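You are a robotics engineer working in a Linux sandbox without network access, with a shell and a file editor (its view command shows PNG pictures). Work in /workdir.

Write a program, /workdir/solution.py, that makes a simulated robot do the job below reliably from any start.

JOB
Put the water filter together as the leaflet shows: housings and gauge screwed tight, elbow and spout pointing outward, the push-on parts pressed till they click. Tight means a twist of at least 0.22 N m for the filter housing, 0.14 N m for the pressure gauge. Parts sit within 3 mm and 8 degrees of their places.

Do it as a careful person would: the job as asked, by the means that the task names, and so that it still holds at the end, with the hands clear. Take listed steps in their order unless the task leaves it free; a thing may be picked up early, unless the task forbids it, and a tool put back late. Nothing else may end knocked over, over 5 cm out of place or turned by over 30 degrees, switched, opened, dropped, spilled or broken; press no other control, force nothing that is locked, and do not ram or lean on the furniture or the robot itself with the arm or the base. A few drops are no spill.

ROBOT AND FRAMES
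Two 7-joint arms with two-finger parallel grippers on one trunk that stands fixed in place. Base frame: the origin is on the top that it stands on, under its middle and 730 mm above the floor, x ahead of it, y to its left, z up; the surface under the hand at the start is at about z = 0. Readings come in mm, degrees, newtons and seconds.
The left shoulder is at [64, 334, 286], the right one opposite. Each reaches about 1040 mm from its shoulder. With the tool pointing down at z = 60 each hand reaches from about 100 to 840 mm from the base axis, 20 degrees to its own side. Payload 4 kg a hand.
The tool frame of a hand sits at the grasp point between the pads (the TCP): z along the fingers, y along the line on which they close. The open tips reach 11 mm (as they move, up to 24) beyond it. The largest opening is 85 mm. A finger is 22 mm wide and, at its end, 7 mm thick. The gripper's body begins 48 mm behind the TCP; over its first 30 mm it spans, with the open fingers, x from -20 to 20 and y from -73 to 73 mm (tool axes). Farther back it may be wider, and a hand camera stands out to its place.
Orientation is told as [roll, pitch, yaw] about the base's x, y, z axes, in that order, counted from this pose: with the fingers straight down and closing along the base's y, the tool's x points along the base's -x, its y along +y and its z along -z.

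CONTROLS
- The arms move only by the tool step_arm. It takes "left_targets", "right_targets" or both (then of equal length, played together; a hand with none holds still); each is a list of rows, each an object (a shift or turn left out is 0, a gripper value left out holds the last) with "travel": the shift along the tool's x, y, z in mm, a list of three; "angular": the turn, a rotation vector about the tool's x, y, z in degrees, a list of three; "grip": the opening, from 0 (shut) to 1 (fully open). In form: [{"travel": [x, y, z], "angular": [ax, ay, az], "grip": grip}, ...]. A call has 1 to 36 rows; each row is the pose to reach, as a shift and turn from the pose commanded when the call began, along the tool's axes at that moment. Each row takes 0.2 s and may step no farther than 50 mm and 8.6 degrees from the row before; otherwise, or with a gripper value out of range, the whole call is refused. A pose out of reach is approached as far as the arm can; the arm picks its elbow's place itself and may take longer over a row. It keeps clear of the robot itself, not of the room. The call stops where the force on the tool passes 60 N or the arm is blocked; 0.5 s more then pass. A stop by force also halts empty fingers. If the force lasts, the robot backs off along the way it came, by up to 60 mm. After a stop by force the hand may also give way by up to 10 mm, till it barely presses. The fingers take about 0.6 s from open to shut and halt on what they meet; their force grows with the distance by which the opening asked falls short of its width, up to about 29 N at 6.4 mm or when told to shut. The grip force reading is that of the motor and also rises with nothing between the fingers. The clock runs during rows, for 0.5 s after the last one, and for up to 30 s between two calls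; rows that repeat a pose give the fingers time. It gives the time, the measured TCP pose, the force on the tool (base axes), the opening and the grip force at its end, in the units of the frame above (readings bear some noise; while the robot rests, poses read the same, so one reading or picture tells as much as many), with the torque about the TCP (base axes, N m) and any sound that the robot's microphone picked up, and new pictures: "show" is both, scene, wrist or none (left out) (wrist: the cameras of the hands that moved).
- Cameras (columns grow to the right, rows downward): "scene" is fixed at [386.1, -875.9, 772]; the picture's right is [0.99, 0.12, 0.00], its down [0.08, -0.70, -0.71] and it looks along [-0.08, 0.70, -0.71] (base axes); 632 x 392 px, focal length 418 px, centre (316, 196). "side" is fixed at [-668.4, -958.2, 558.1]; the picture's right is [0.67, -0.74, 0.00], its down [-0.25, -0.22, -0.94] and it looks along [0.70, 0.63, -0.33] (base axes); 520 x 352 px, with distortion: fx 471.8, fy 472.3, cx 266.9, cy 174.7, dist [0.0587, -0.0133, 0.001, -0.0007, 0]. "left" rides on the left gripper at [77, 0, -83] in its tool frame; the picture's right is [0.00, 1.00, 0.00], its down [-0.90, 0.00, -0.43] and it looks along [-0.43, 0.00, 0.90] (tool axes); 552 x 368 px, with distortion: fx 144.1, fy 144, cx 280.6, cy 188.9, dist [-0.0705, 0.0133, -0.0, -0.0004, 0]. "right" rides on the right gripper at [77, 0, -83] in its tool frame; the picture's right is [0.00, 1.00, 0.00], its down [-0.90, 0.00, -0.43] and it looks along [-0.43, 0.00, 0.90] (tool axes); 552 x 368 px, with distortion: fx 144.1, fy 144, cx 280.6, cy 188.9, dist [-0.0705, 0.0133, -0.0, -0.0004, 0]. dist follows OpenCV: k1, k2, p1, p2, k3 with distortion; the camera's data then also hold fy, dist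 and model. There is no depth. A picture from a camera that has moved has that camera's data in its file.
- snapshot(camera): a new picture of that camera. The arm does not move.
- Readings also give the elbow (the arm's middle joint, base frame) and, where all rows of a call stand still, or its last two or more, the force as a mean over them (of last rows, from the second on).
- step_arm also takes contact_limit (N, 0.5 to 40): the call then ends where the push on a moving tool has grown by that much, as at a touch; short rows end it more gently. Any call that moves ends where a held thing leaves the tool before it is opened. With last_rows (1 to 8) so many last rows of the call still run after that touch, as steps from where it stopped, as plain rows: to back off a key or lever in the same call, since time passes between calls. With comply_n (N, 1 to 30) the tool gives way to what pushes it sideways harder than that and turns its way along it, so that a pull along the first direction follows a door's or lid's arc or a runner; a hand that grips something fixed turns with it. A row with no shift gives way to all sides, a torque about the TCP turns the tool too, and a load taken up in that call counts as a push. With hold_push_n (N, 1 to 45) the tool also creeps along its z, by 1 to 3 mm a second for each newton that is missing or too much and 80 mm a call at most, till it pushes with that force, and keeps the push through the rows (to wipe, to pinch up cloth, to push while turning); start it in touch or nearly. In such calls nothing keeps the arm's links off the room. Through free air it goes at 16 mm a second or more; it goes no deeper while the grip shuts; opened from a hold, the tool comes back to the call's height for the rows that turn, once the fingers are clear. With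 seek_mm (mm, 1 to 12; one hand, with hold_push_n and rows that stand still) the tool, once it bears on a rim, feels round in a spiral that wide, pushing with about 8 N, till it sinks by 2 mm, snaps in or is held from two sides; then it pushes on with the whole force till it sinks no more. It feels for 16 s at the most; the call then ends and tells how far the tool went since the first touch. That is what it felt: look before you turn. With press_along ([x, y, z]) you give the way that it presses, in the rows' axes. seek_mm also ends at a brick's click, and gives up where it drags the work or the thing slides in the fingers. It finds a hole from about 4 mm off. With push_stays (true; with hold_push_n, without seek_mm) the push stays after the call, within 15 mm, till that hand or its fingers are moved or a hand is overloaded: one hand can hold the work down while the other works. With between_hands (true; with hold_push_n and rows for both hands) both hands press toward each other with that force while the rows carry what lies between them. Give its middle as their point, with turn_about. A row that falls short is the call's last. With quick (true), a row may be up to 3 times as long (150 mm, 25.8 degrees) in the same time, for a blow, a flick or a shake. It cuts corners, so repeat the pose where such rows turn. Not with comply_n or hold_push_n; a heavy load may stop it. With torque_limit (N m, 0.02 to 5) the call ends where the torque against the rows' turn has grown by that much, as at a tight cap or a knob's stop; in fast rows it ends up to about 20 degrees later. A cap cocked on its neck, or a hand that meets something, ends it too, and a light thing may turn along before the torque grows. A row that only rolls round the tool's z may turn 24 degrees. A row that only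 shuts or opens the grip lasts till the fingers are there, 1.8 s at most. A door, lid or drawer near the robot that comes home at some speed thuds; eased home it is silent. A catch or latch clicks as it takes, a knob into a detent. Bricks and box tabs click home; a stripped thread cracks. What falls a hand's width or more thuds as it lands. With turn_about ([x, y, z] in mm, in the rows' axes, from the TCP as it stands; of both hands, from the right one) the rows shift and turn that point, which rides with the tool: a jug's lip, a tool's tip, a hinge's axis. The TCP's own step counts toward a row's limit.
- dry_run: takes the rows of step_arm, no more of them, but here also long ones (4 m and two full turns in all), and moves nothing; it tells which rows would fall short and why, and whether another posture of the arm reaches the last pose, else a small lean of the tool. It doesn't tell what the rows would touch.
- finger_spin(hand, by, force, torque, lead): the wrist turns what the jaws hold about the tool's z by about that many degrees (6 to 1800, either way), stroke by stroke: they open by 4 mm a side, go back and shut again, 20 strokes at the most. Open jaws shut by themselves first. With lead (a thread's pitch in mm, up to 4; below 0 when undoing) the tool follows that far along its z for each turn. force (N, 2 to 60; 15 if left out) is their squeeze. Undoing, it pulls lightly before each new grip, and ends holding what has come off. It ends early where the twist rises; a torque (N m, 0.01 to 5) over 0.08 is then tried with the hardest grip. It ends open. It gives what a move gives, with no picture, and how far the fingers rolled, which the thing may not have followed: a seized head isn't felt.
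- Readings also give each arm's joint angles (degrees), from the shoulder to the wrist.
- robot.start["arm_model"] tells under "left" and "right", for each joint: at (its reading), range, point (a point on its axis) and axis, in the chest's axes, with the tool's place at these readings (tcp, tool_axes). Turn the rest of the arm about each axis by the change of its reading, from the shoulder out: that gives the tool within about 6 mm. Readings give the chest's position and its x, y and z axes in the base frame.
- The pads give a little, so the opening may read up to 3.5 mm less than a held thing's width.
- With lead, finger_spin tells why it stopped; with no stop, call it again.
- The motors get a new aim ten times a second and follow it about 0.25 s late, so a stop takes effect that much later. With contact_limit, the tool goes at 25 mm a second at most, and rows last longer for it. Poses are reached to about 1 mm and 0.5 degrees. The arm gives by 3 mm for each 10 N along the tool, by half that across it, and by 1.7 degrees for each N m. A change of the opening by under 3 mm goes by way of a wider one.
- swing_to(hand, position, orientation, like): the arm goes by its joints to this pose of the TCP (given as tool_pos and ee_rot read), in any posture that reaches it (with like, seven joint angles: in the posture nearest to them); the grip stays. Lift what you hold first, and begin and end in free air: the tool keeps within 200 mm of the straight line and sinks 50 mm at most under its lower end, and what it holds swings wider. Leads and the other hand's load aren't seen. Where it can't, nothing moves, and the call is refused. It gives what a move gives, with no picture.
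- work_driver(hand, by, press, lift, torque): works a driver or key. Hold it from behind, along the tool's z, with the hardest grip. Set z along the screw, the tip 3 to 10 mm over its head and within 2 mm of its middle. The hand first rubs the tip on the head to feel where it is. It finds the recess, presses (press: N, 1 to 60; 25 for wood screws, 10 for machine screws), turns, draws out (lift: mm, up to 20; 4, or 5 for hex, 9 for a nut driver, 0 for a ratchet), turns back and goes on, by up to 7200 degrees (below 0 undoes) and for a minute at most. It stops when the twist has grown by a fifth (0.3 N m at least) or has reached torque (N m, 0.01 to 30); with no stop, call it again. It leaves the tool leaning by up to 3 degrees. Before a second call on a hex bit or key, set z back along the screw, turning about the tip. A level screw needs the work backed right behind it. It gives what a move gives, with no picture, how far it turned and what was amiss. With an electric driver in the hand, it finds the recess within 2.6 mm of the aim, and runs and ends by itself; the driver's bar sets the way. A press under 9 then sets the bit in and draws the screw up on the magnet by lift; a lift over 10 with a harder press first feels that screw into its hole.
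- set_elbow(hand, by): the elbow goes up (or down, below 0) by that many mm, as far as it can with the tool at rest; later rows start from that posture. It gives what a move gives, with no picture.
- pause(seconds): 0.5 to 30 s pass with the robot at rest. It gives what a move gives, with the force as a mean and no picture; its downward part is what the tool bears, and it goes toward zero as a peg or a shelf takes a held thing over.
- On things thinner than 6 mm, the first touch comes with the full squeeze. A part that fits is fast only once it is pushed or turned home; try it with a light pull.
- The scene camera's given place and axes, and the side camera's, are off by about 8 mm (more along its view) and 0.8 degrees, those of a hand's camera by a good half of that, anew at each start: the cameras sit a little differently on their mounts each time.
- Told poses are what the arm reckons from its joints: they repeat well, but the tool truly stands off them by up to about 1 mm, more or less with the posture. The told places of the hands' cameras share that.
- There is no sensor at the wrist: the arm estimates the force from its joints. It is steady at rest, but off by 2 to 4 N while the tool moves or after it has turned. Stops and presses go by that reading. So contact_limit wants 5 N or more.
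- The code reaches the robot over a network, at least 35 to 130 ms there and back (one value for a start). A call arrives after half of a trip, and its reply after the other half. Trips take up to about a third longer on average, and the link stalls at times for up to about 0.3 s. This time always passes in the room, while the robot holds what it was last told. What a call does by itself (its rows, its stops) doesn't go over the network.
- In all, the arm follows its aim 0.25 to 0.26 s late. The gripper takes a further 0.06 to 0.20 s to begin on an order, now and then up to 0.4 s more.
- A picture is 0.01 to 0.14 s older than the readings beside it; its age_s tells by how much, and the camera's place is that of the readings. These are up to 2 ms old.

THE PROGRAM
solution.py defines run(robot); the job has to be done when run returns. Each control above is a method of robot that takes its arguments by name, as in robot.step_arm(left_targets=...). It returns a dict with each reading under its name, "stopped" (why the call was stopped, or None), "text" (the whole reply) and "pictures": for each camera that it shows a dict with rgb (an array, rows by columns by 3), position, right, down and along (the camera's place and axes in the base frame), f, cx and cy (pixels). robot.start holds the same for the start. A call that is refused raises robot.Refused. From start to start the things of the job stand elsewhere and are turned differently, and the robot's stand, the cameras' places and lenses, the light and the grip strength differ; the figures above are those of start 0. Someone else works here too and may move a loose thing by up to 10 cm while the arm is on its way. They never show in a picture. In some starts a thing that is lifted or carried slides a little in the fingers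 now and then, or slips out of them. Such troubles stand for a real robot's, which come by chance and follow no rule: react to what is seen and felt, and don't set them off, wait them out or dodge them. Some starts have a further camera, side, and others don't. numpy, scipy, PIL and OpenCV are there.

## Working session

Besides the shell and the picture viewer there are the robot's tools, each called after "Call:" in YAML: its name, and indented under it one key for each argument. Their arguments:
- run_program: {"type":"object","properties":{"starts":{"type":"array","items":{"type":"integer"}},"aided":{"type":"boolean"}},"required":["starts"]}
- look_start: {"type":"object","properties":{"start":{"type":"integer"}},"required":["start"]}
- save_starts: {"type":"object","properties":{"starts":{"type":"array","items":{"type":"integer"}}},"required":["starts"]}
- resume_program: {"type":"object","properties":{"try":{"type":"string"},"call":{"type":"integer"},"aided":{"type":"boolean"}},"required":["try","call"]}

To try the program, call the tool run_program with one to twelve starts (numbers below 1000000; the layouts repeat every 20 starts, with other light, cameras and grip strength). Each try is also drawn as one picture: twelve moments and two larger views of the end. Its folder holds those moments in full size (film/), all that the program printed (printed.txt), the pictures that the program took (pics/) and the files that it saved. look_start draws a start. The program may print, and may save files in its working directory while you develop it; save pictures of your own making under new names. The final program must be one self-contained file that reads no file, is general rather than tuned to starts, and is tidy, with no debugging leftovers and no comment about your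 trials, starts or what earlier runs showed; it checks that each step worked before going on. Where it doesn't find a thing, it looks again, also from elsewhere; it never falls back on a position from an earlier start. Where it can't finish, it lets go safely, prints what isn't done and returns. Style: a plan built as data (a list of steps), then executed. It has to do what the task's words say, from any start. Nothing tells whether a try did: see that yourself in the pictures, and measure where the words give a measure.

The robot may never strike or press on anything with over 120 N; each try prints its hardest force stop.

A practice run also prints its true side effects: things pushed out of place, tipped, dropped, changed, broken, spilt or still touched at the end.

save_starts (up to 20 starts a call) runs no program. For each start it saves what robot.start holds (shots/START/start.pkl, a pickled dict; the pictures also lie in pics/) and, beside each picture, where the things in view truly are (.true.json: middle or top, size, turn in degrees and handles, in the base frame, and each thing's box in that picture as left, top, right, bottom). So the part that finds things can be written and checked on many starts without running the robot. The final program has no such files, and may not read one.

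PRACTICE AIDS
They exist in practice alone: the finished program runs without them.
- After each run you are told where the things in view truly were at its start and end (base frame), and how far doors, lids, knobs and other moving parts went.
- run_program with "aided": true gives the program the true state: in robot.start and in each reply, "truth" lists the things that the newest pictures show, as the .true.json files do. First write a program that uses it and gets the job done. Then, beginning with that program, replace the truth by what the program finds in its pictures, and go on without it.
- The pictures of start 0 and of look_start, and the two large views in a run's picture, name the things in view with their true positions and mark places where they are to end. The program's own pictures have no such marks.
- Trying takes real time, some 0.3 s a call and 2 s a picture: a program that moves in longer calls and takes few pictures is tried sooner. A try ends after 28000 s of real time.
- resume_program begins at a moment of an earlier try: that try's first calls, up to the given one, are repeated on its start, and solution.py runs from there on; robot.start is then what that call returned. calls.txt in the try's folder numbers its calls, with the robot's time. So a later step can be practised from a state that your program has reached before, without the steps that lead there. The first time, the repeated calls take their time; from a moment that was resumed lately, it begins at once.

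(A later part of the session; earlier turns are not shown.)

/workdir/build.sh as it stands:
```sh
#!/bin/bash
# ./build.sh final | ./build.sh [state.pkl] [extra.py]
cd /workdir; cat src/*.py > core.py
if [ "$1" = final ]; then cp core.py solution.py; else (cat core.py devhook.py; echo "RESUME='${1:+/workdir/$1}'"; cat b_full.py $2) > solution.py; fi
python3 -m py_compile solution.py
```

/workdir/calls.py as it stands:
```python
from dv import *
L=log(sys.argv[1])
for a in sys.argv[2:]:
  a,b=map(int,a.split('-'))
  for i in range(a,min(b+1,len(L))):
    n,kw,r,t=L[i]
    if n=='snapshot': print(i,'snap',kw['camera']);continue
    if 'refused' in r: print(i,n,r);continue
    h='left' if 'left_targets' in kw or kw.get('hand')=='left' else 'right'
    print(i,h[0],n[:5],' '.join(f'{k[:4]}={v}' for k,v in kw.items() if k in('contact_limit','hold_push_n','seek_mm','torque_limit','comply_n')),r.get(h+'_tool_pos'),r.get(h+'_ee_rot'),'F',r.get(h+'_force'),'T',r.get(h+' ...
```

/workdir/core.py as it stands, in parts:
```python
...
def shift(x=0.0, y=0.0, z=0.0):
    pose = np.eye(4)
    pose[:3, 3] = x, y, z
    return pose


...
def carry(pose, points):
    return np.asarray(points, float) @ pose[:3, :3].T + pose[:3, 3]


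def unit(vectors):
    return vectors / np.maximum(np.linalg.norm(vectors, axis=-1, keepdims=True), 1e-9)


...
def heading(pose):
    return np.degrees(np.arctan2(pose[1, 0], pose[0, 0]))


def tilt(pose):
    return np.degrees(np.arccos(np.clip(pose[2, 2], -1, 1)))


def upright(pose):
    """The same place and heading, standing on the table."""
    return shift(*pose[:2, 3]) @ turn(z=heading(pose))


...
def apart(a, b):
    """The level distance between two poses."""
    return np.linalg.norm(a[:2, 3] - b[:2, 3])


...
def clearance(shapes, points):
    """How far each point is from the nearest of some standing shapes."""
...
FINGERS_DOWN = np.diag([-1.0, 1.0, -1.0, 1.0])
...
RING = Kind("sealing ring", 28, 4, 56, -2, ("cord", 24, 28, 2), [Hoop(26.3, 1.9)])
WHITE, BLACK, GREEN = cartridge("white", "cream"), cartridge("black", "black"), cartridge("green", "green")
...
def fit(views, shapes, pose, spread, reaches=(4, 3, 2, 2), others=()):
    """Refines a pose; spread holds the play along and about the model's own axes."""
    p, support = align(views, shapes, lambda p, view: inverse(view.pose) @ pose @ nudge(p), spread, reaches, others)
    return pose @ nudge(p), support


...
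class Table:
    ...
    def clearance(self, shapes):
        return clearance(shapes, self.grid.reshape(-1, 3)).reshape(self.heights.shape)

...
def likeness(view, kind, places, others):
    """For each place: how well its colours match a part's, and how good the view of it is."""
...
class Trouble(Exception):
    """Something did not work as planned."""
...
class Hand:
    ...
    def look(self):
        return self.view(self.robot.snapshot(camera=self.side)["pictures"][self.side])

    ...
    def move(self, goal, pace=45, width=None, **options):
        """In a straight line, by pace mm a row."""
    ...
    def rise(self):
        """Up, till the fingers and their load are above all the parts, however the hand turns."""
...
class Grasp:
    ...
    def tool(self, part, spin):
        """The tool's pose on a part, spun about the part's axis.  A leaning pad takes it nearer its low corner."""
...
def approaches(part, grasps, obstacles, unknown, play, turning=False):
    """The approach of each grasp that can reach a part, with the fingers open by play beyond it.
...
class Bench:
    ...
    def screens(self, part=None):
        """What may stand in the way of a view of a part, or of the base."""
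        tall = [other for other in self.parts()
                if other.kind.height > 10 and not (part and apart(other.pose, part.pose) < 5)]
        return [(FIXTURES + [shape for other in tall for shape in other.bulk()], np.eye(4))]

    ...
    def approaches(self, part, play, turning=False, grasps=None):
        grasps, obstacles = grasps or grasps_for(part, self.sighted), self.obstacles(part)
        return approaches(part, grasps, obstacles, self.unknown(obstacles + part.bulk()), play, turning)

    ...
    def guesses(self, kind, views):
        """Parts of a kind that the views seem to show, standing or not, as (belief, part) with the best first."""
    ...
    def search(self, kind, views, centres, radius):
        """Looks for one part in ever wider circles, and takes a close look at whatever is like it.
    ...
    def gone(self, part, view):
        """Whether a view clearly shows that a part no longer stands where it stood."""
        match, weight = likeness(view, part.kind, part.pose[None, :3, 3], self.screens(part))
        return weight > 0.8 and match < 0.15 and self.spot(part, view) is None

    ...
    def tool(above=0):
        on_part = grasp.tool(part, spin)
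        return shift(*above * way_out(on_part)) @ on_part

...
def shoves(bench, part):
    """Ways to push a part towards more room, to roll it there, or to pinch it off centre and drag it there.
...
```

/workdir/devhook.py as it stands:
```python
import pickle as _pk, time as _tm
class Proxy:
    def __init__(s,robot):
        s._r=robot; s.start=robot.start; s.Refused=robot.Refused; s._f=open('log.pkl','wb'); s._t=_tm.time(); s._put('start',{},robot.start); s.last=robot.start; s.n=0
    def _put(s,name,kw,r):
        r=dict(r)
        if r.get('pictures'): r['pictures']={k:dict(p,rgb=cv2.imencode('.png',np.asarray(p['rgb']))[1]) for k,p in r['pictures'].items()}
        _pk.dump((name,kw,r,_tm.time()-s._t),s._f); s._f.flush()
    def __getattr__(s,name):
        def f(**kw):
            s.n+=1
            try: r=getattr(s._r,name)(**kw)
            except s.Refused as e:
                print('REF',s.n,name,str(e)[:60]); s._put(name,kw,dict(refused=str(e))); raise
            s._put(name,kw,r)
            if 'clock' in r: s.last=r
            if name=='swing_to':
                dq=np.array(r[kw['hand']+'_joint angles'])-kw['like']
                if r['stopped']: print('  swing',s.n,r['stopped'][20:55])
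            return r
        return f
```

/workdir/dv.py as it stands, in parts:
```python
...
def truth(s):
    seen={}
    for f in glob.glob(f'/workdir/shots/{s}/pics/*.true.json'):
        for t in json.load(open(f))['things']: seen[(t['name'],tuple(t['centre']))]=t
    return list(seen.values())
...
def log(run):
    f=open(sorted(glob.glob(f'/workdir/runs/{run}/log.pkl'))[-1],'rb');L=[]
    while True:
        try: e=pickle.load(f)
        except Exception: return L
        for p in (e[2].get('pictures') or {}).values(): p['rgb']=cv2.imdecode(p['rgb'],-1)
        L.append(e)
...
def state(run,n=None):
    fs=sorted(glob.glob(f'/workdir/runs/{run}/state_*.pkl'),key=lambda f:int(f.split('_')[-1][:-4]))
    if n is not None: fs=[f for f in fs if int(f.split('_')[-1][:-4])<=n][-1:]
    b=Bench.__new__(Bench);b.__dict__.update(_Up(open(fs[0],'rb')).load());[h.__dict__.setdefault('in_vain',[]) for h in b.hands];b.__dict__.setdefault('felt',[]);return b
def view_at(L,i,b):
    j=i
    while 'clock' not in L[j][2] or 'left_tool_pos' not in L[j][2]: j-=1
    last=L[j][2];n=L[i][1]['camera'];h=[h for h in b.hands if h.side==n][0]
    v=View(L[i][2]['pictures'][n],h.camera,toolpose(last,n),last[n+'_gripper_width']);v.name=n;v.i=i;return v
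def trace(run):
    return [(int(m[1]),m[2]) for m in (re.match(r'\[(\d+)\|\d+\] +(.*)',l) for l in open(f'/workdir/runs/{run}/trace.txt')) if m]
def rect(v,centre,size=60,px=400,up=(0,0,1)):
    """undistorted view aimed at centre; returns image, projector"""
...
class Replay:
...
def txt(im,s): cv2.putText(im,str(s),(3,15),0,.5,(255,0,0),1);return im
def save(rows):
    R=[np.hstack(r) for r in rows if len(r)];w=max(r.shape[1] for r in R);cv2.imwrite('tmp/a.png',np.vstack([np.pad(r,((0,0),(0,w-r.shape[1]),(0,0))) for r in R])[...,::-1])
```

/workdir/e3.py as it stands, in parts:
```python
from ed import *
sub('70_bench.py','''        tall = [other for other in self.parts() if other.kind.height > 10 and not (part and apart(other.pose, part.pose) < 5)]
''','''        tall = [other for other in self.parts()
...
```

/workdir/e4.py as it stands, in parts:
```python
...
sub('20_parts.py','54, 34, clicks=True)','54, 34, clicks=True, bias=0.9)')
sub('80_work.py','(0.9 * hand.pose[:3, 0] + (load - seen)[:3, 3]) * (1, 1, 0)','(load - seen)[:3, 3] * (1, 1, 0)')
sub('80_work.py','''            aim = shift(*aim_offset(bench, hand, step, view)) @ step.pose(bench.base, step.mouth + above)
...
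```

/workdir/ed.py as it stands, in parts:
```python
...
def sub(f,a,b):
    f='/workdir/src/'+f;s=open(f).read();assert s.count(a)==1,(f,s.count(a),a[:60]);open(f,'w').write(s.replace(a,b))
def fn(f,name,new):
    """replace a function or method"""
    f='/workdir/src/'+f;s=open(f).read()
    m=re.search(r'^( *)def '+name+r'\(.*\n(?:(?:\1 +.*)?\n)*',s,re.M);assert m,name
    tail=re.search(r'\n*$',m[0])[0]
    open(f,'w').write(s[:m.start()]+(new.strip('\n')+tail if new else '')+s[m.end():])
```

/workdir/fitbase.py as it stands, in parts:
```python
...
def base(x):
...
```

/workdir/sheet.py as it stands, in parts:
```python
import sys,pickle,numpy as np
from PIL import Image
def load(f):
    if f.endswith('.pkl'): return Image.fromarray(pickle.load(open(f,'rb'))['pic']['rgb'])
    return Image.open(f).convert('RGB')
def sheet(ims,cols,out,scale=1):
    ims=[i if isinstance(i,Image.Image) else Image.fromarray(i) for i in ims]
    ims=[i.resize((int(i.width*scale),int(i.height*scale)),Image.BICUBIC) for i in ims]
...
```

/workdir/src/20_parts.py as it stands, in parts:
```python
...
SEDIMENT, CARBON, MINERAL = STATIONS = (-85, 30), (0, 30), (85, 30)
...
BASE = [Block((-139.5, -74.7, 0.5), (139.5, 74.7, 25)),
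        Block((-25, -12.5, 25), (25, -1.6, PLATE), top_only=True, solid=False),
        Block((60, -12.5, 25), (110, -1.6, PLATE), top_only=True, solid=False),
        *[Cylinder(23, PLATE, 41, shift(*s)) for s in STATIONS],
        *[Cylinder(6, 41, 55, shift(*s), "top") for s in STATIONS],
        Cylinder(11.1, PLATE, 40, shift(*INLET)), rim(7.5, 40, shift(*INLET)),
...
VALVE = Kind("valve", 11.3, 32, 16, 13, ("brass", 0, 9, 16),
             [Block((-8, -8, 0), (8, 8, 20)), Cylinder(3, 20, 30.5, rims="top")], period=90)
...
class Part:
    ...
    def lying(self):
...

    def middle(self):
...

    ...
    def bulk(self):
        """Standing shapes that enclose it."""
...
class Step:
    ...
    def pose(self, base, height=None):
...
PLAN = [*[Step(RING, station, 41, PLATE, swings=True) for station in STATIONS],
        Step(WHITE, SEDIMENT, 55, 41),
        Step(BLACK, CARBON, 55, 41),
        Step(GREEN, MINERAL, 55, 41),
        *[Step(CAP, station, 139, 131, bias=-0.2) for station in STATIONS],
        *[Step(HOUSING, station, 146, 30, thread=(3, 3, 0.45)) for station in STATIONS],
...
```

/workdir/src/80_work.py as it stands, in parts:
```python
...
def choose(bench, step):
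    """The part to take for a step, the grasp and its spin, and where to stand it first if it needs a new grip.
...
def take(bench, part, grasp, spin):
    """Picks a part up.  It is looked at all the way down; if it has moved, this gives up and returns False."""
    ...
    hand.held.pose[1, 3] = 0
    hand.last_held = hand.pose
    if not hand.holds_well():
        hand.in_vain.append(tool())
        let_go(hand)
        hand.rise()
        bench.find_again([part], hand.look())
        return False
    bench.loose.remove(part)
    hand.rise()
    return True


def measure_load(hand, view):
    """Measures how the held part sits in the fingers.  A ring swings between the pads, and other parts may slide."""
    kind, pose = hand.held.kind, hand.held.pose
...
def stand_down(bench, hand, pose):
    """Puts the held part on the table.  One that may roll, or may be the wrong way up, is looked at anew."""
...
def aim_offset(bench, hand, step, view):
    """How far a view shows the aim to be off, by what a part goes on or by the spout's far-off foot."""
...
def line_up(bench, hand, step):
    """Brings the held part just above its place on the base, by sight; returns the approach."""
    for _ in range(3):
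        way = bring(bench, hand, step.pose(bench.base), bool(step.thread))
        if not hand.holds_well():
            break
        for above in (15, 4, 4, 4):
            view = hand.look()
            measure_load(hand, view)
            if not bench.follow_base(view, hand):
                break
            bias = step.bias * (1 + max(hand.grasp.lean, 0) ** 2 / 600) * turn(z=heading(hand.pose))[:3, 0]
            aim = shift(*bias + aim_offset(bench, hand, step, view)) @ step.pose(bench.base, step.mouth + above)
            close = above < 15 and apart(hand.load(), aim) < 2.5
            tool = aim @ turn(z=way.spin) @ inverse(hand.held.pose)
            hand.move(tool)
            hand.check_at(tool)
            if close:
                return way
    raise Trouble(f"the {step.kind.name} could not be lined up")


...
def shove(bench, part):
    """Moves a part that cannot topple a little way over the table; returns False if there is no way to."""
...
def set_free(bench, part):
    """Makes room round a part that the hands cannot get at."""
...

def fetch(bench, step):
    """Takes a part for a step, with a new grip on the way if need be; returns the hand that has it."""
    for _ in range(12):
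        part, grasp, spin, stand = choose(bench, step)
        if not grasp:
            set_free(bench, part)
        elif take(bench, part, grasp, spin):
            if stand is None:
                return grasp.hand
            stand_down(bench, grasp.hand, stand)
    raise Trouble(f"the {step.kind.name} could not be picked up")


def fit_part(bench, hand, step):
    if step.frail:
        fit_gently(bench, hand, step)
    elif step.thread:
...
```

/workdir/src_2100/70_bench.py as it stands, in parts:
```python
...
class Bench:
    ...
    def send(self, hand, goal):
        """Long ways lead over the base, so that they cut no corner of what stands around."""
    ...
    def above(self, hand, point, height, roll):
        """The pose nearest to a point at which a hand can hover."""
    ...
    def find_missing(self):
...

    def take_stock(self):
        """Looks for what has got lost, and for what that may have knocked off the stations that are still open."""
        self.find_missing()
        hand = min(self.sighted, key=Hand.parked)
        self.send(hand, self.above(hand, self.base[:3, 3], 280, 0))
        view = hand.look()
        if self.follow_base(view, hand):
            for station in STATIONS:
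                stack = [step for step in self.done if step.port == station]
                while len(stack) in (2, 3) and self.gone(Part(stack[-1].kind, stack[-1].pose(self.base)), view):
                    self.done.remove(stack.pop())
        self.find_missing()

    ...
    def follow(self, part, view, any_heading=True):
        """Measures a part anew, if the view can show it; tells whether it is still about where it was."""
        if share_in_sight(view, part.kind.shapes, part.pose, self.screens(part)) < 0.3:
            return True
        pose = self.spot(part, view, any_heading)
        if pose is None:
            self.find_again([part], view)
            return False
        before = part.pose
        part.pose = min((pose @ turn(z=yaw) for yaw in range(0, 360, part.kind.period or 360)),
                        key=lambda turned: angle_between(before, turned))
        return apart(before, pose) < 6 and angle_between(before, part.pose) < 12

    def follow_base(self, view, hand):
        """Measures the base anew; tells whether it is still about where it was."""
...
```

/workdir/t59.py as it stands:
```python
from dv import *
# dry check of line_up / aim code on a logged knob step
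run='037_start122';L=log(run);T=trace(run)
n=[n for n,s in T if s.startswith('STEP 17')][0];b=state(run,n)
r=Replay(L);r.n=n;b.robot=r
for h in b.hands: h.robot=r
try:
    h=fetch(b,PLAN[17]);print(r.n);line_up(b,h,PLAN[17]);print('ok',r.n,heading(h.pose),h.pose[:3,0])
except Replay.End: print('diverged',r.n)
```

View /workdir/tmp/a.png

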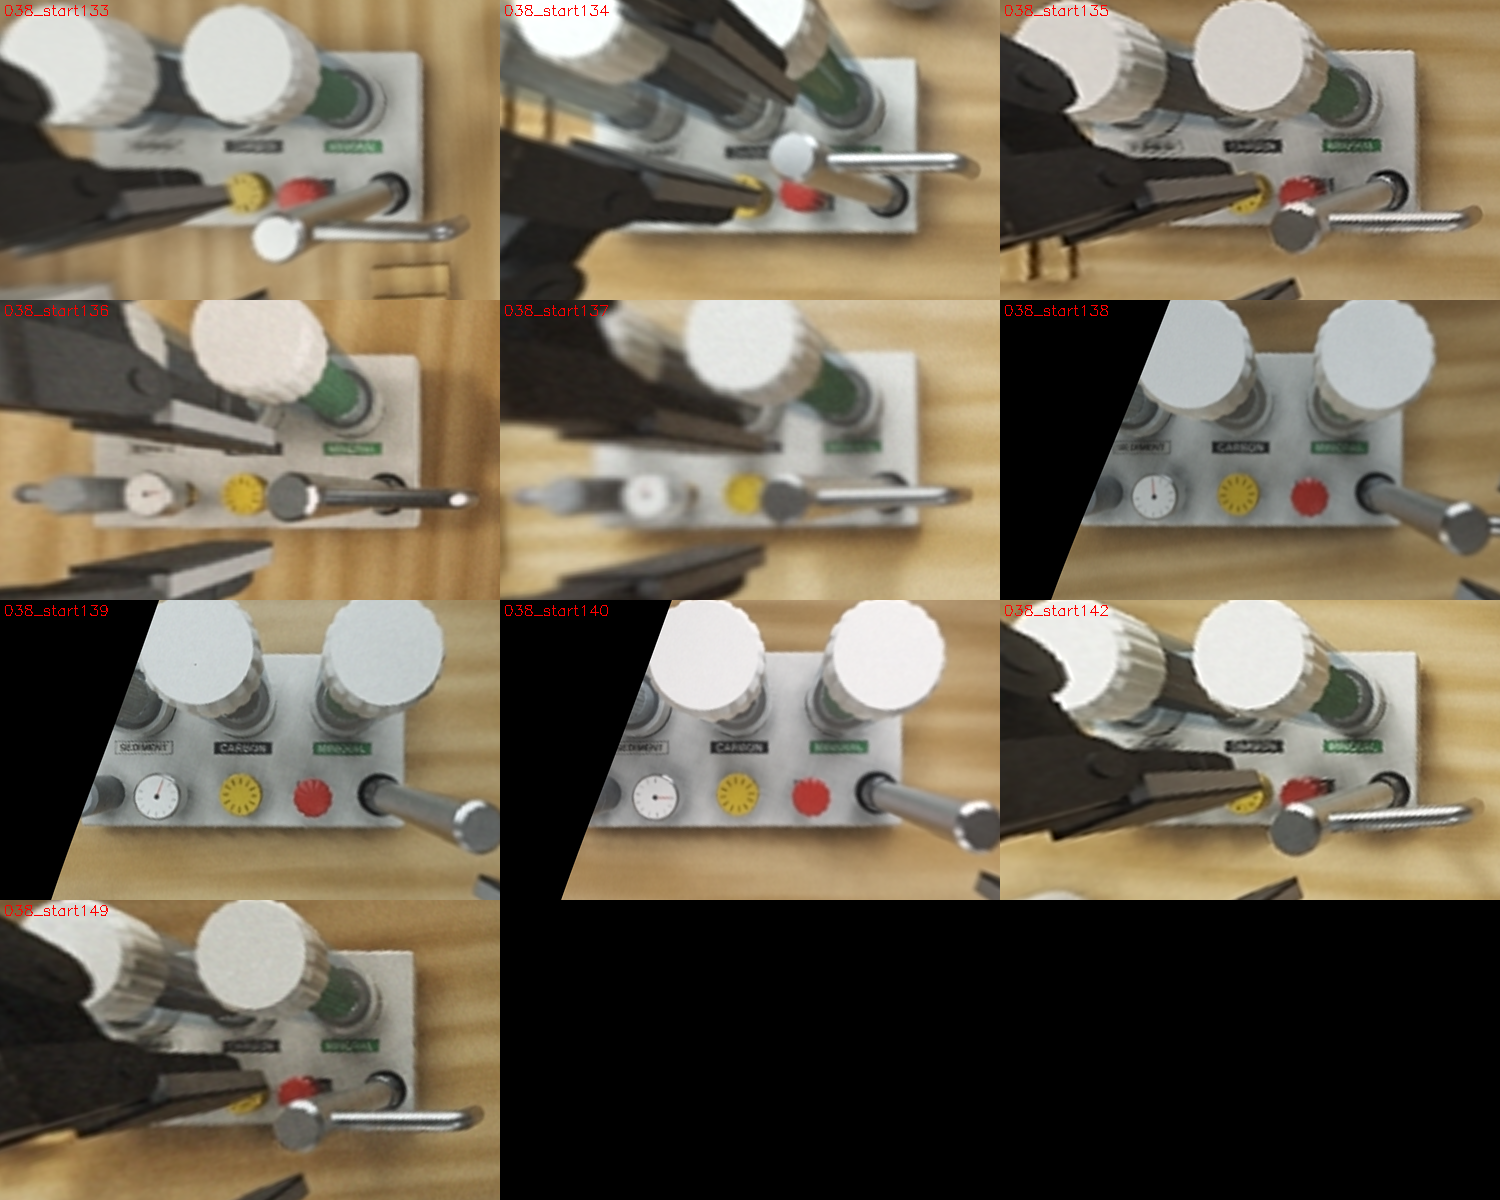

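```bash
cd /workdir && python3 calls.py 038_start145 452-456 | cut -c1-130;  python3 calls.py 038_start145 471-486 | cut -c1-130; grep -E "^\[47[0-2]" runs/038_start145/trace.txt | grep base; cat > t60.py <<'E'
from dv import *
run='038_start145';L=log(run);b=state(run,472)
row=[]
ids=[i for i in range(445,512) if L[i][0]=='snapshot' and L[i][1]['camera']!='scene']
print(ids)
for i in [446,472,474,476,508,510]:
    if i not in ids: i=min(ids,key=lambda j:abs(j-i))
    v=view_at(L,i,b);row.append(txt(rect(v,carry(b.base,(*MINERAL,80)),330,215)[0],i))
    st=[x for x in b.done if x.port==MINERAL]
    print(i,[(likeness(v,x.kind,x.pose(b.base)[None,:3,3],b.screens(Part(x.kind,x.pose(b.base)))),b.gone(Part(x.kind,x.pose(b.base)),v)) for x in st[2:]])
save([row])
b=state('038_start132',530);p=[p for p in b.loose if p.kind is VALVE][0];print(p.pose[:3,3],heading(p.pose))
for g,w in b.approaches(p,16).items(): print(g.hand.side,g.lean,round(w.cost),round(heading(g.tool(p,w.spin))))
print([(round(s[0]),s[1],s[2].side,round(heading(s[3])),round(tilt(s[3]@FINGERS_DOWN)),s[5].round()) for s in sorted(shoves(b,p),key=lambda s:-s[0])[:3]])
for t in truth(12):
    if 'valve' in t['name']: print(t['centre'],t['yaw'])
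E
python3 t60.py; grep -A6 "STEP 13" runs/035_start92/trace.txt | cut -c1-120
```

```text
452 l step_ cont=10 [525.8, -65.6, 33.7] [10.4, -11.9, -152.7] F [-0.2, -2.0, -0.1] T 0.06 w 72.4  
453 l step_  [526.7, -64.5, 34.0] [10.3, -12.1, -152.6] F [0.6, -1.7, -1.2] T 0.08 w 54.3  
454 l step_  [525.8, -65.3, 273.7] [10.2, -12.1, -152.6] F [-0.2, 1.3, -2.9] T 0.01 w 54.3  
455 l swing  [331.9, -29.0, 290.4] [3.5, -3.8, 150.5] F [2.0, -1.9, -0.4] T -0.04 w 0.0 thud ft hand): the held thing left the too
456 l step_  [333.0, -29.2, 292.2] [3.5, -3.8, 150.6] F [1.7, -1.0, 0.5] T -0.09 w 85.1  
471 l swing  [250.2, 29.9, 279.8] [-0.1, 0.2, 122.6] F [1.3, -1.5, -0.2] T -0.12 w 85.1  
472 snap left
473 l swing  [374.4, -70.3, 160.7] [-11.1, -31.9, 173.2] F [1.9, -2.1, -0.3] T 0.02 w 85.1  
474 snap left
475 l step_  [374.6, -70.5, 123.8] [-11.0, -31.9, 173.1] F [2.4, -2.8, -0.8] T -0.23 w 72.4  
476 snap left
477 l step_  [374.2, -69.8, 113.2] [-11.1, -32.0, 173.1] F [2.7, -2.3, -0.3] T -0.27 w 72.4  
478 l step_ cont=10 [374.3, -70.8, 52.9] [-11.2, -32.0, 173.4] F [-1.4, 0.5, -1.4] T 0.18 w 72.4  
479 l step_  [374.3, -70.7, 52.9] [-11.2, -32.0, 173.4] F [-1.7, 0.4, -0.8] T 0.2 w 55.7  
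480 l step_  [375.0, -70.0, 235.2] [-11.1, -32.0, 173.4] F [-1.3, 2.0, -2.0] T 0.3 w 55.7  
481 l step_  [375.8, -71.0, 240.5] [-10.6, -31.5, 173.5] F [0.7, 0.8, -0.5] T 0.36 w 55.7  
482 l step_  [375.7, -69.9, 245.3] [-10.1, -31.1, 173.3] F [0.5, -0.3, -2.3] T 0.18 w 55.7  
483 swing_to {'refused': 'it found no way there; nothing moved'}
484 l step_  [375.2, -70.1, 247.6] [-10.1, -31.1, 173.2] F [0.4, -0.4, -1.5] T 0.19 w 55.7  
485 l swing  [254.1, 7.5, 296.2] [0.1, -0.3, 136.9] F [-1.0, 0.2, -3.1] T 0.14 w 55.7  
486 l swing  [218.8, -303.3, 244.1] [1.7, 78.1, 101.8] F [-0.8, 0.7, 0.3] T 0.09 w 55.7  
[472|1128]  base True [ 2.1 -0.3  0.  -0. ] sup 0.75
[448, 450, 458, 461, 465, 469, 472, 474, 476, 487, 499, 501, 504, 509, 511]
448 [((array([0.]), array([0.])), array([False]))]
472 [((array([0.46]), array([1.])), array([False]))]
474 [((array([0.69]), array([0.])), array([False]))]
476 [((array([0.63]), array([0.])), array([False]))]
509 [((array([0.]), array([1.])), True)]
509 [((array([0.]), array([1.])), True)]
[ 38.09 248.08   0.  ] 27.392361827926347
right 15 69 -63
right 22 62 -63
right 30 62 -63
right -30 93 27
[(25, 'drag', 'right', -105, 20, array([ -9., -34.,   0.])), (25, 'drag', 'right', -105, 20, array([ -9., -34.,   0.])), (25, 'drag', 'right', -120, 20, array([-18., -30.,   0.]))]
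[524|824] STEP 13 valve real 1475
[524|824] CHOOSE 13 valve (33, 246, 16, 0) ('right', 'lean', 22, 'tw', 0, 'yaw', -90) via [370.  70.   0.  60.]
[531|842]  follow False [-1.3 -1.5  0.  38.4] sup 0.55 like 0.96
[531|842] CHOOSE 13 valve (31, 244, 16, 0) ('left', 'lean', 30, 'tw', 0, 'yaw', -180) via [410. 160.   0.  60.]
[540|867]  follow True [ 1.4  1.5  0.  -2. ] sup 0.80 like 0.90
[542|869]  follow True [ 1.5  1.2  0.  -1.7] sup 0.74 like 0.83
[545|871]  follow True [-0.9 -1.4  0.   2.1] sup 0.77 like 0.74
```

View /workdir/tmp/a.png

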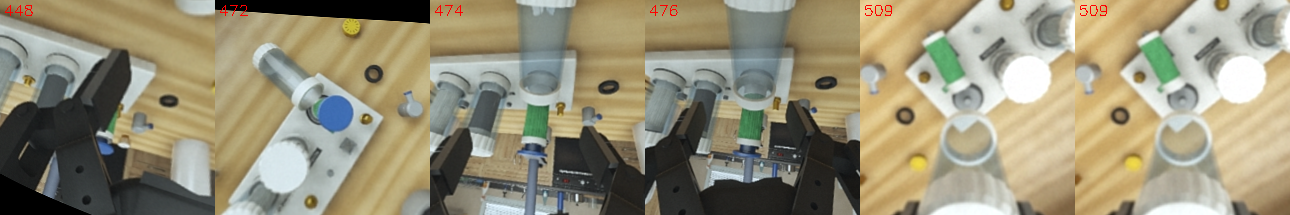

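```bash
cd /workdir && cp -r src src_2210 && cat > e5.py <<'E'
from ed import *
fn('70_bench.py','take_stock','''
    def intact(self, station, view):
        """Whether an open station still has its cartridge and cap; what has been knocked off is to be done again."""
        stack = [step for step in self.done if step.port == station]
        before = len(stack)
        while len(stack) in (2, 3) and self.gone(Part(stack[-1].kind, stack[-1].pose(self.base)), view):
            self.done.remove(stack.pop())
        return len(stack) == before

    def take_stock(self):
        """Looks for what has got lost, and for what that may have knocked off the base."""
        self.find_missing()
        hand = min(self.sighted, key=Hand.parked)
        self.send(hand, self.above(hand, self.base[:3, 3], 280, 0))
        view = hand.look()
        if self.follow_base(view, hand):
            for station in STATIONS:
                self.intact(station, view)
        self.find_missing()
''')
sub('70_bench.py','''        before = part.pose
        part.pose = min(''','''        before = part.pose
        if part.kind is VALVE and not part.lying() and view.pose[2, 3] > 210:       # too far to tell its heading
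            pose[:3, :3] = before[:3, :3]
        part.pose = min(''')
sub('80_work.py','''            bias = step.bias *''','''            if above == 15 and not bench.intact(step.port, view):
                raise Trouble(f"what the {step.kind.name} goes on has been knocked off")
            bias = step.bias *''')
sub('80_work.py','shift(*bias + aim_offset(bench, hand, step, view))','shift(*(bias + aim_offset(bench, hand, step, view)))')
sub('70_bench.py','''        stack = [step for step in self.done if step.port == station]
        before''','''        stack = [step for step in self.done if step.port == port and port in STATIONS]
        before''')
sub('70_bench.py','def intact(self, station, view)','def intact(self, port, view)')
sub('80_work.py','''    bench.loose.remove(part)
    hand.rise()
    return True
''','''    bench.loose.remove(part)
    for station in carry(bench.base, [(*station, 0) for station in STATIONS]):
        if part.lying() and clearance(part.bulk(), station[None])[0] < 30:      # out from under a cap's brim
            hand.move(shift(*20 * unit(part.middle() - station)) @ hand.pose, pace=5)
    hand.rise()
    return True
''')
fn('80_work.py','fetch','''
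def fetch(bench, step):
    """Takes a part for a step, with a new grip on the way if need be; returns the hand that has it."""
    for _ in range(12):
        part, grasp, spin, stand = choose(bench, step)
        misses = sum(apart(pose, shift(*part.middle())) < 30 for hand in bench.hands for pose in hand.in_vain)
        if not grasp:
            set_free(bench, part)
        elif misses % 3 == 2 and shove(bench, part):
            continue
        elif take(bench, part, grasp, spin):
            if stand is None:
                return grasp.hand
            stand_down(bench, grasp.hand, stand)
    raise Trouble(f"the {step.kind.name} could not be picked up")
''')
E
python3 e5.py && ./build.sh final && cat > t61.py <<'E'
from dv import *
import os
n=0;W=[]
for run in sorted(os.listdir('runs')):
    if not re.match(sys.argv[1],run): continue
    T=trace(run);L=log(run);k=-1
    for c,s in T:
        if s.startswith('STEP'): k=int(s.split()[1]);c0=c;first=True
        if s.startswith('base True') and 6<=k<=11 and first and any(cc==c and ss.startswith('load') for cc,ss in T):
            first=False;b=state(run,c0);v=view_at(L,c,b)
            b.base=upright(fit([v],BASE,b.base,(3,3,0,0,0,1),others=b.screens())[0])
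            x=[x for x in b.done if x.port==PLAN[k].port][-1];part=Part(x.kind,x.pose(b.base));n+=1
            ma,w=likeness(v,part.kind,part.pose[None,:3,3],b.screens(part));W.append(w[0]>.8)
            ok=b.intact(PLAN[k].port,v)
            if not ok or (w>.8 and ma<.2): print(run,c,k,part.kind.name,ma,w,ok)
print(n,sum(W))
E
(timeout 280 python3 t61.py '03[56]_' > tmp/o1 2>&1 & timeout 280 python3 t61.py '03[78]_' > tmp/o2 2>&1; wait); tail -n 20 tmp/o1 tmp/o2
```

```text
==> tmp/o1 <==
036_start116 612 10 centering cap [0.] [1.] False
036_start116 723 11 centering cap [0.] [1.] False
135 135

==> tmp/o2 <==
038_start145 509 11 centering cap [0.] [1.] False
144 144
```

```bash
cd /workdir && python3 - <<'E'
import ast,re,builtins,symtable
s=open('core.py').read();t=ast.parse(s)
names=[n.name for n in ast.walk(t) if isinstance(n,(ast.FunctionDef,ast.ClassDef))]
names+=[x.id for n in t.body if isinstance(n,ast.Assign) for g in n.targets for x in ast.walk(g) if isinstance(x,ast.Name)]
names+=[a.asname or a.name for n in t.body if isinstance(n,(ast.Import,ast.ImportFrom)) for a in n.names]
print('unused',[n for n in set(names) if len(re.findall(r'\b'+n+r'\b',s))<2])
top=symtable.symtable(s,'c','exec');G={x.get_name() for x in top.get_symbols() if x.is_assigned() or x.is_imported()}
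def walk(st):
    for x in st.get_symbols():
        if x.is_global() and x.get_name() not in G and not hasattr(builtins,x.get_name()): print('undefined',st.get_name(),x.get_name())
    for c in st.get_children(): walk(c)
walk(top)
for f in ast.walk(t):
    if isinstance(f,ast.FunctionDef):
        used={x.id for x in ast.walk(f) if isinstance(x,ast.Name) and isinstance(x.ctx,ast.Load)}
        un=[a.arg for a in f.args.args if a.arg not in used and a.arg!='self']+[x.id for x in ast.walk(f) if isinstance(x,ast.Name) and isinstance(x.ctx,ast.Store) and x.id not in used and x.id!='_']
        if un: print(f.name,un)
print([l for l in s.split('\n') if re.search(r'print\(|open\(|truth|pickle|debug|TODO',l)])
print(len(s.split('\n')),max(map(len,s.split('\n'))))
E
grep -nE '#|"""' src/{10,30,45,47}*.py | grep -iE "start|run|trial|try|tried|found that|earlier|practice" | cut -c1-160; python3 t59.py; cat > t62.py <<'E'
from dv import *
run='038_start145';L=log(run);b=state(run,472)
r=Replay(L);r.n=472;b.robot=r
for h in b.hands: h.robot=r
M=Hand.move
def mv(s,g,**k): print((g-s.pose)[:3,3]);return M(s,g,**k)
Hand.move=mv
try: fetch(b,PLAN[11]);print('ok',r.n)
except Replay.End: print('diverged',r.n)
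b=state(run,721);b.done=[x for x in b.done if x.port!=MINERAL or x.kind is RING];v=view_at(L,509,b)
g=b.guesses(GREEN,[v]);print([(round(f,2),p.middle()) for f,p in g[:2]]);b.loose.append(g[0][1]);c=choose(b,PLAN[5]);print(c[1] and c[1].lean)
E
python3 t62.py
```

```text
unused ['run']
edges ['eye']
['    def footprint(self):', '        taken = FIXTURES + [shape for part in self.parts() for shape in part.footprint()', '                print(f"Not done: the part under the {step.kind.name} has unlatched.")', '            if min(clearance(plates, shape.place[None, :3, 3]) - shape.radius for shape in part.footprint()) < 18]', '        print(f"Stopped: {trouble}. Not done:", ", ".join(step.kind.name for step in bench.to_do()))']
2321 120
src/10_geometry.py:1:"""Puts the water filter together, in the order of its leaflet.
src/10_geometry.py:5:"""
src/10_geometry.py:19:# ---------------------------------------------------------------- geometry
src/10_geometry.py:31:    """The turn by a rotation vector."""
src/10_geometry.py:66:    """The same place and heading, standing on the table."""
src/10_geometry.py:79:    """The level distance between two poses."""
src/10_geometry.py:88:    """Points of the unit circle, and its tangents there."""
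src/10_geometry.py:93:# ---------------------------------------------------------------- shapes
src/10_geometry.py:94:# edges(eye) gives points and tangents of a shape's outline as seen from eye;
src/10_geometry.py:95:# hides(eye, points) tells which points lie behind the shape;
src/10_geometry.py:96:# gaps(points) tells how far points are beside it and above it.
src/10_geometry.py:161:    """A block with free room under it."""
src/10_geometry.py:169:    """A ring of round cord."""
src/10_geometry.py:183:    """A circle drawn on a level face."""
src/10_geometry.py:197:    """How far each point is from the nearest of some standing shapes."""
src/10_geometry.py:206:    """The visible edge points of a model and their tangents, all in the model's frame."""
src/10_geometry.py:217:# ---------------------------------------------------------------- the gripper
src/10_geometry.py:223:    """How far the finger tips reach beyond the TCP at this opening."""
src/10_geometry.py:239:WRIST_BLOCKS = [Block((-55, -15, -118), (-28, 15, -82)),     # box on the back
src/10_geometry.py:240:                Block((64, -14, -114), (101, 14, -82)),      # hand camera
src/10_geometry.py:241:                Block((30, -45, -175), (86, 45, -135)),      # sensor head
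src/10_geometry.py:242:                Block((-42, -42, -300), (42, 42, -200)),     # wrist
src/10_geometry.py:243:                Block((-38, -16, -200), (38, 16, -100)),     # the round body, as three blocks
src/10_geometry.py:250:    """Points on the edges and undersides of the hand, in the tool's frame."""
src/45_finding.py:109:    """Fits an upright part near a pose, trying its headings."""
726
ok 731 -158.5 [-0.93 -0.37 -0.07]
[  0.08  -0.14 -37.05]
[ -0.03   0.16 -10.15]
[  0.37  -0.54 -60.55]
[16.99 -2.91 10.14]
[ 0.    0.   37.91]
[ 0.    0.   32.61]
[ 0.    0.   27.81]
diverged 483
[(np.float64(0.06), array([235.09, -60.52,  75.  ])), (np.float64(0.0), array([ 112.83, -252.06,   49.  ]))]
-4
```

```bash
cd /workdir && grep -n "def lying_sightings" -A52 src/47_fallen.py | cut -d- -f2- ; cat > t63.py <<'E'
from dv import *
run='038_start145';L=log(run)
b=state(run,721);b.done=[x for x in b.done if x.port!=MINERAL or x.kind is RING]
for ids in ([721],[866],[896],[927],[721,866,896]):
    g=b.guesses(GREEN,[view_at(L,i,b) for i in ids]);print(ids,[(round(f,2),p.middle().round(),round(tilt(p.pose))) for f,p in g[:2]])
b.loose.append(g[0][1]);c=choose(b,PLAN[5]);print(c[1] and c[1].lean)
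E
python3 t63.py
```

```text
139:def lying_sightings(views, kind, level, allowed, others, known, cell=2.5):
    """Like sightings, for parts that have fallen over; known are the shapes of all else that is on the table."""
    body, found = BODIES[kind], []
    eyes = np.array([view.pose[:3, 3] for view in views])
    spans = [np.arange(min(eyes[:, i] - 1.3 * eyes[:, 2]), max(eyes[:, i] + 1.3 * eyes[:, 2]), cell) for i in (0, 1)]
    grid = lattice(*spans, [level])[:, :, 0]
    plan = colour_plan(views, body.colour, grid, min(kind.width, kind.height) / 2, known)
    for angle, roll in body.rests:
        rest, shown = body.at_rest(angle), body.shown
        length = abs(rest[0, ::2]) @ (2 * shown.radius, shown.top - shown.bottom) + 28 * (kind in (WHITE, HOUSING))
        play = 8 * min(max(int(length / 16) - 2, 0), 2 + 2 * bool(kind.arm))
        score, yaws = patches(plan, length, 2 * shown.radius, cell)
        peaks = (score > 0.3) & (score == ndimage.maximum_filter(score, 25 if length > 50 else 11))
        peaks[peaks] = allowed(grid[peaks])
        for match, yaw, *place in sorted(zip(score[peaks], yaws[peaks], *grid[peaks].T))[-4:]:
            near = [views[i] for i in np.linalg.norm(eyes - place, axis=1).argsort()[:3]]
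            guesses = [shift(*place) @ turn(z=yaw + more) @ rest @ turn(z=roll) @ shift(z=along)
                       for more in range(0, 360, 360 if angle == 180 else 180 if kind.height > 50 else 30)
                       for along in range(-play, play + 1, 8)]
            merit, pose = best_lie(near, kind, guesses, others, known)
            found.append((np.sqrt(match) * max(merit, 0) ** 1.25, pose))
    return found


[721] [(np.float64(0.51), array([203., -56.,  44.]), 90), (np.float64(0.13), array([161., -68.,  18.]), 90)]
[866] [(np.float64(0.44), array([202., -54.,  44.]), 90), (np.float64(0.14), array([161., -72.,  18.]), 90)]
[896] [(np.float64(0.44), array([202., -58.,  44.]), 90), (np.float64(0.14), array([161., -47.,  18.]), 90)]
[927] [(np.float64(0.51), array([201., -60.,  44.]), 90), (np.float64(0.16), array([161., -92.,  18.]), 90)]
[721, 866, 896] [(np.float64(0.42), array([202., -55.,  44.]), 90), (np.float64(0.14), array([161., -69.,  18.]), 90)]
None
```

```bash
cd /workdir && ./build.sh final && wc -l solution.py && python -c "import ast;ast.parse(open('solution.py').read())" && grep -n "open(" solution.py | head
```

```text
2320 solution.py
```

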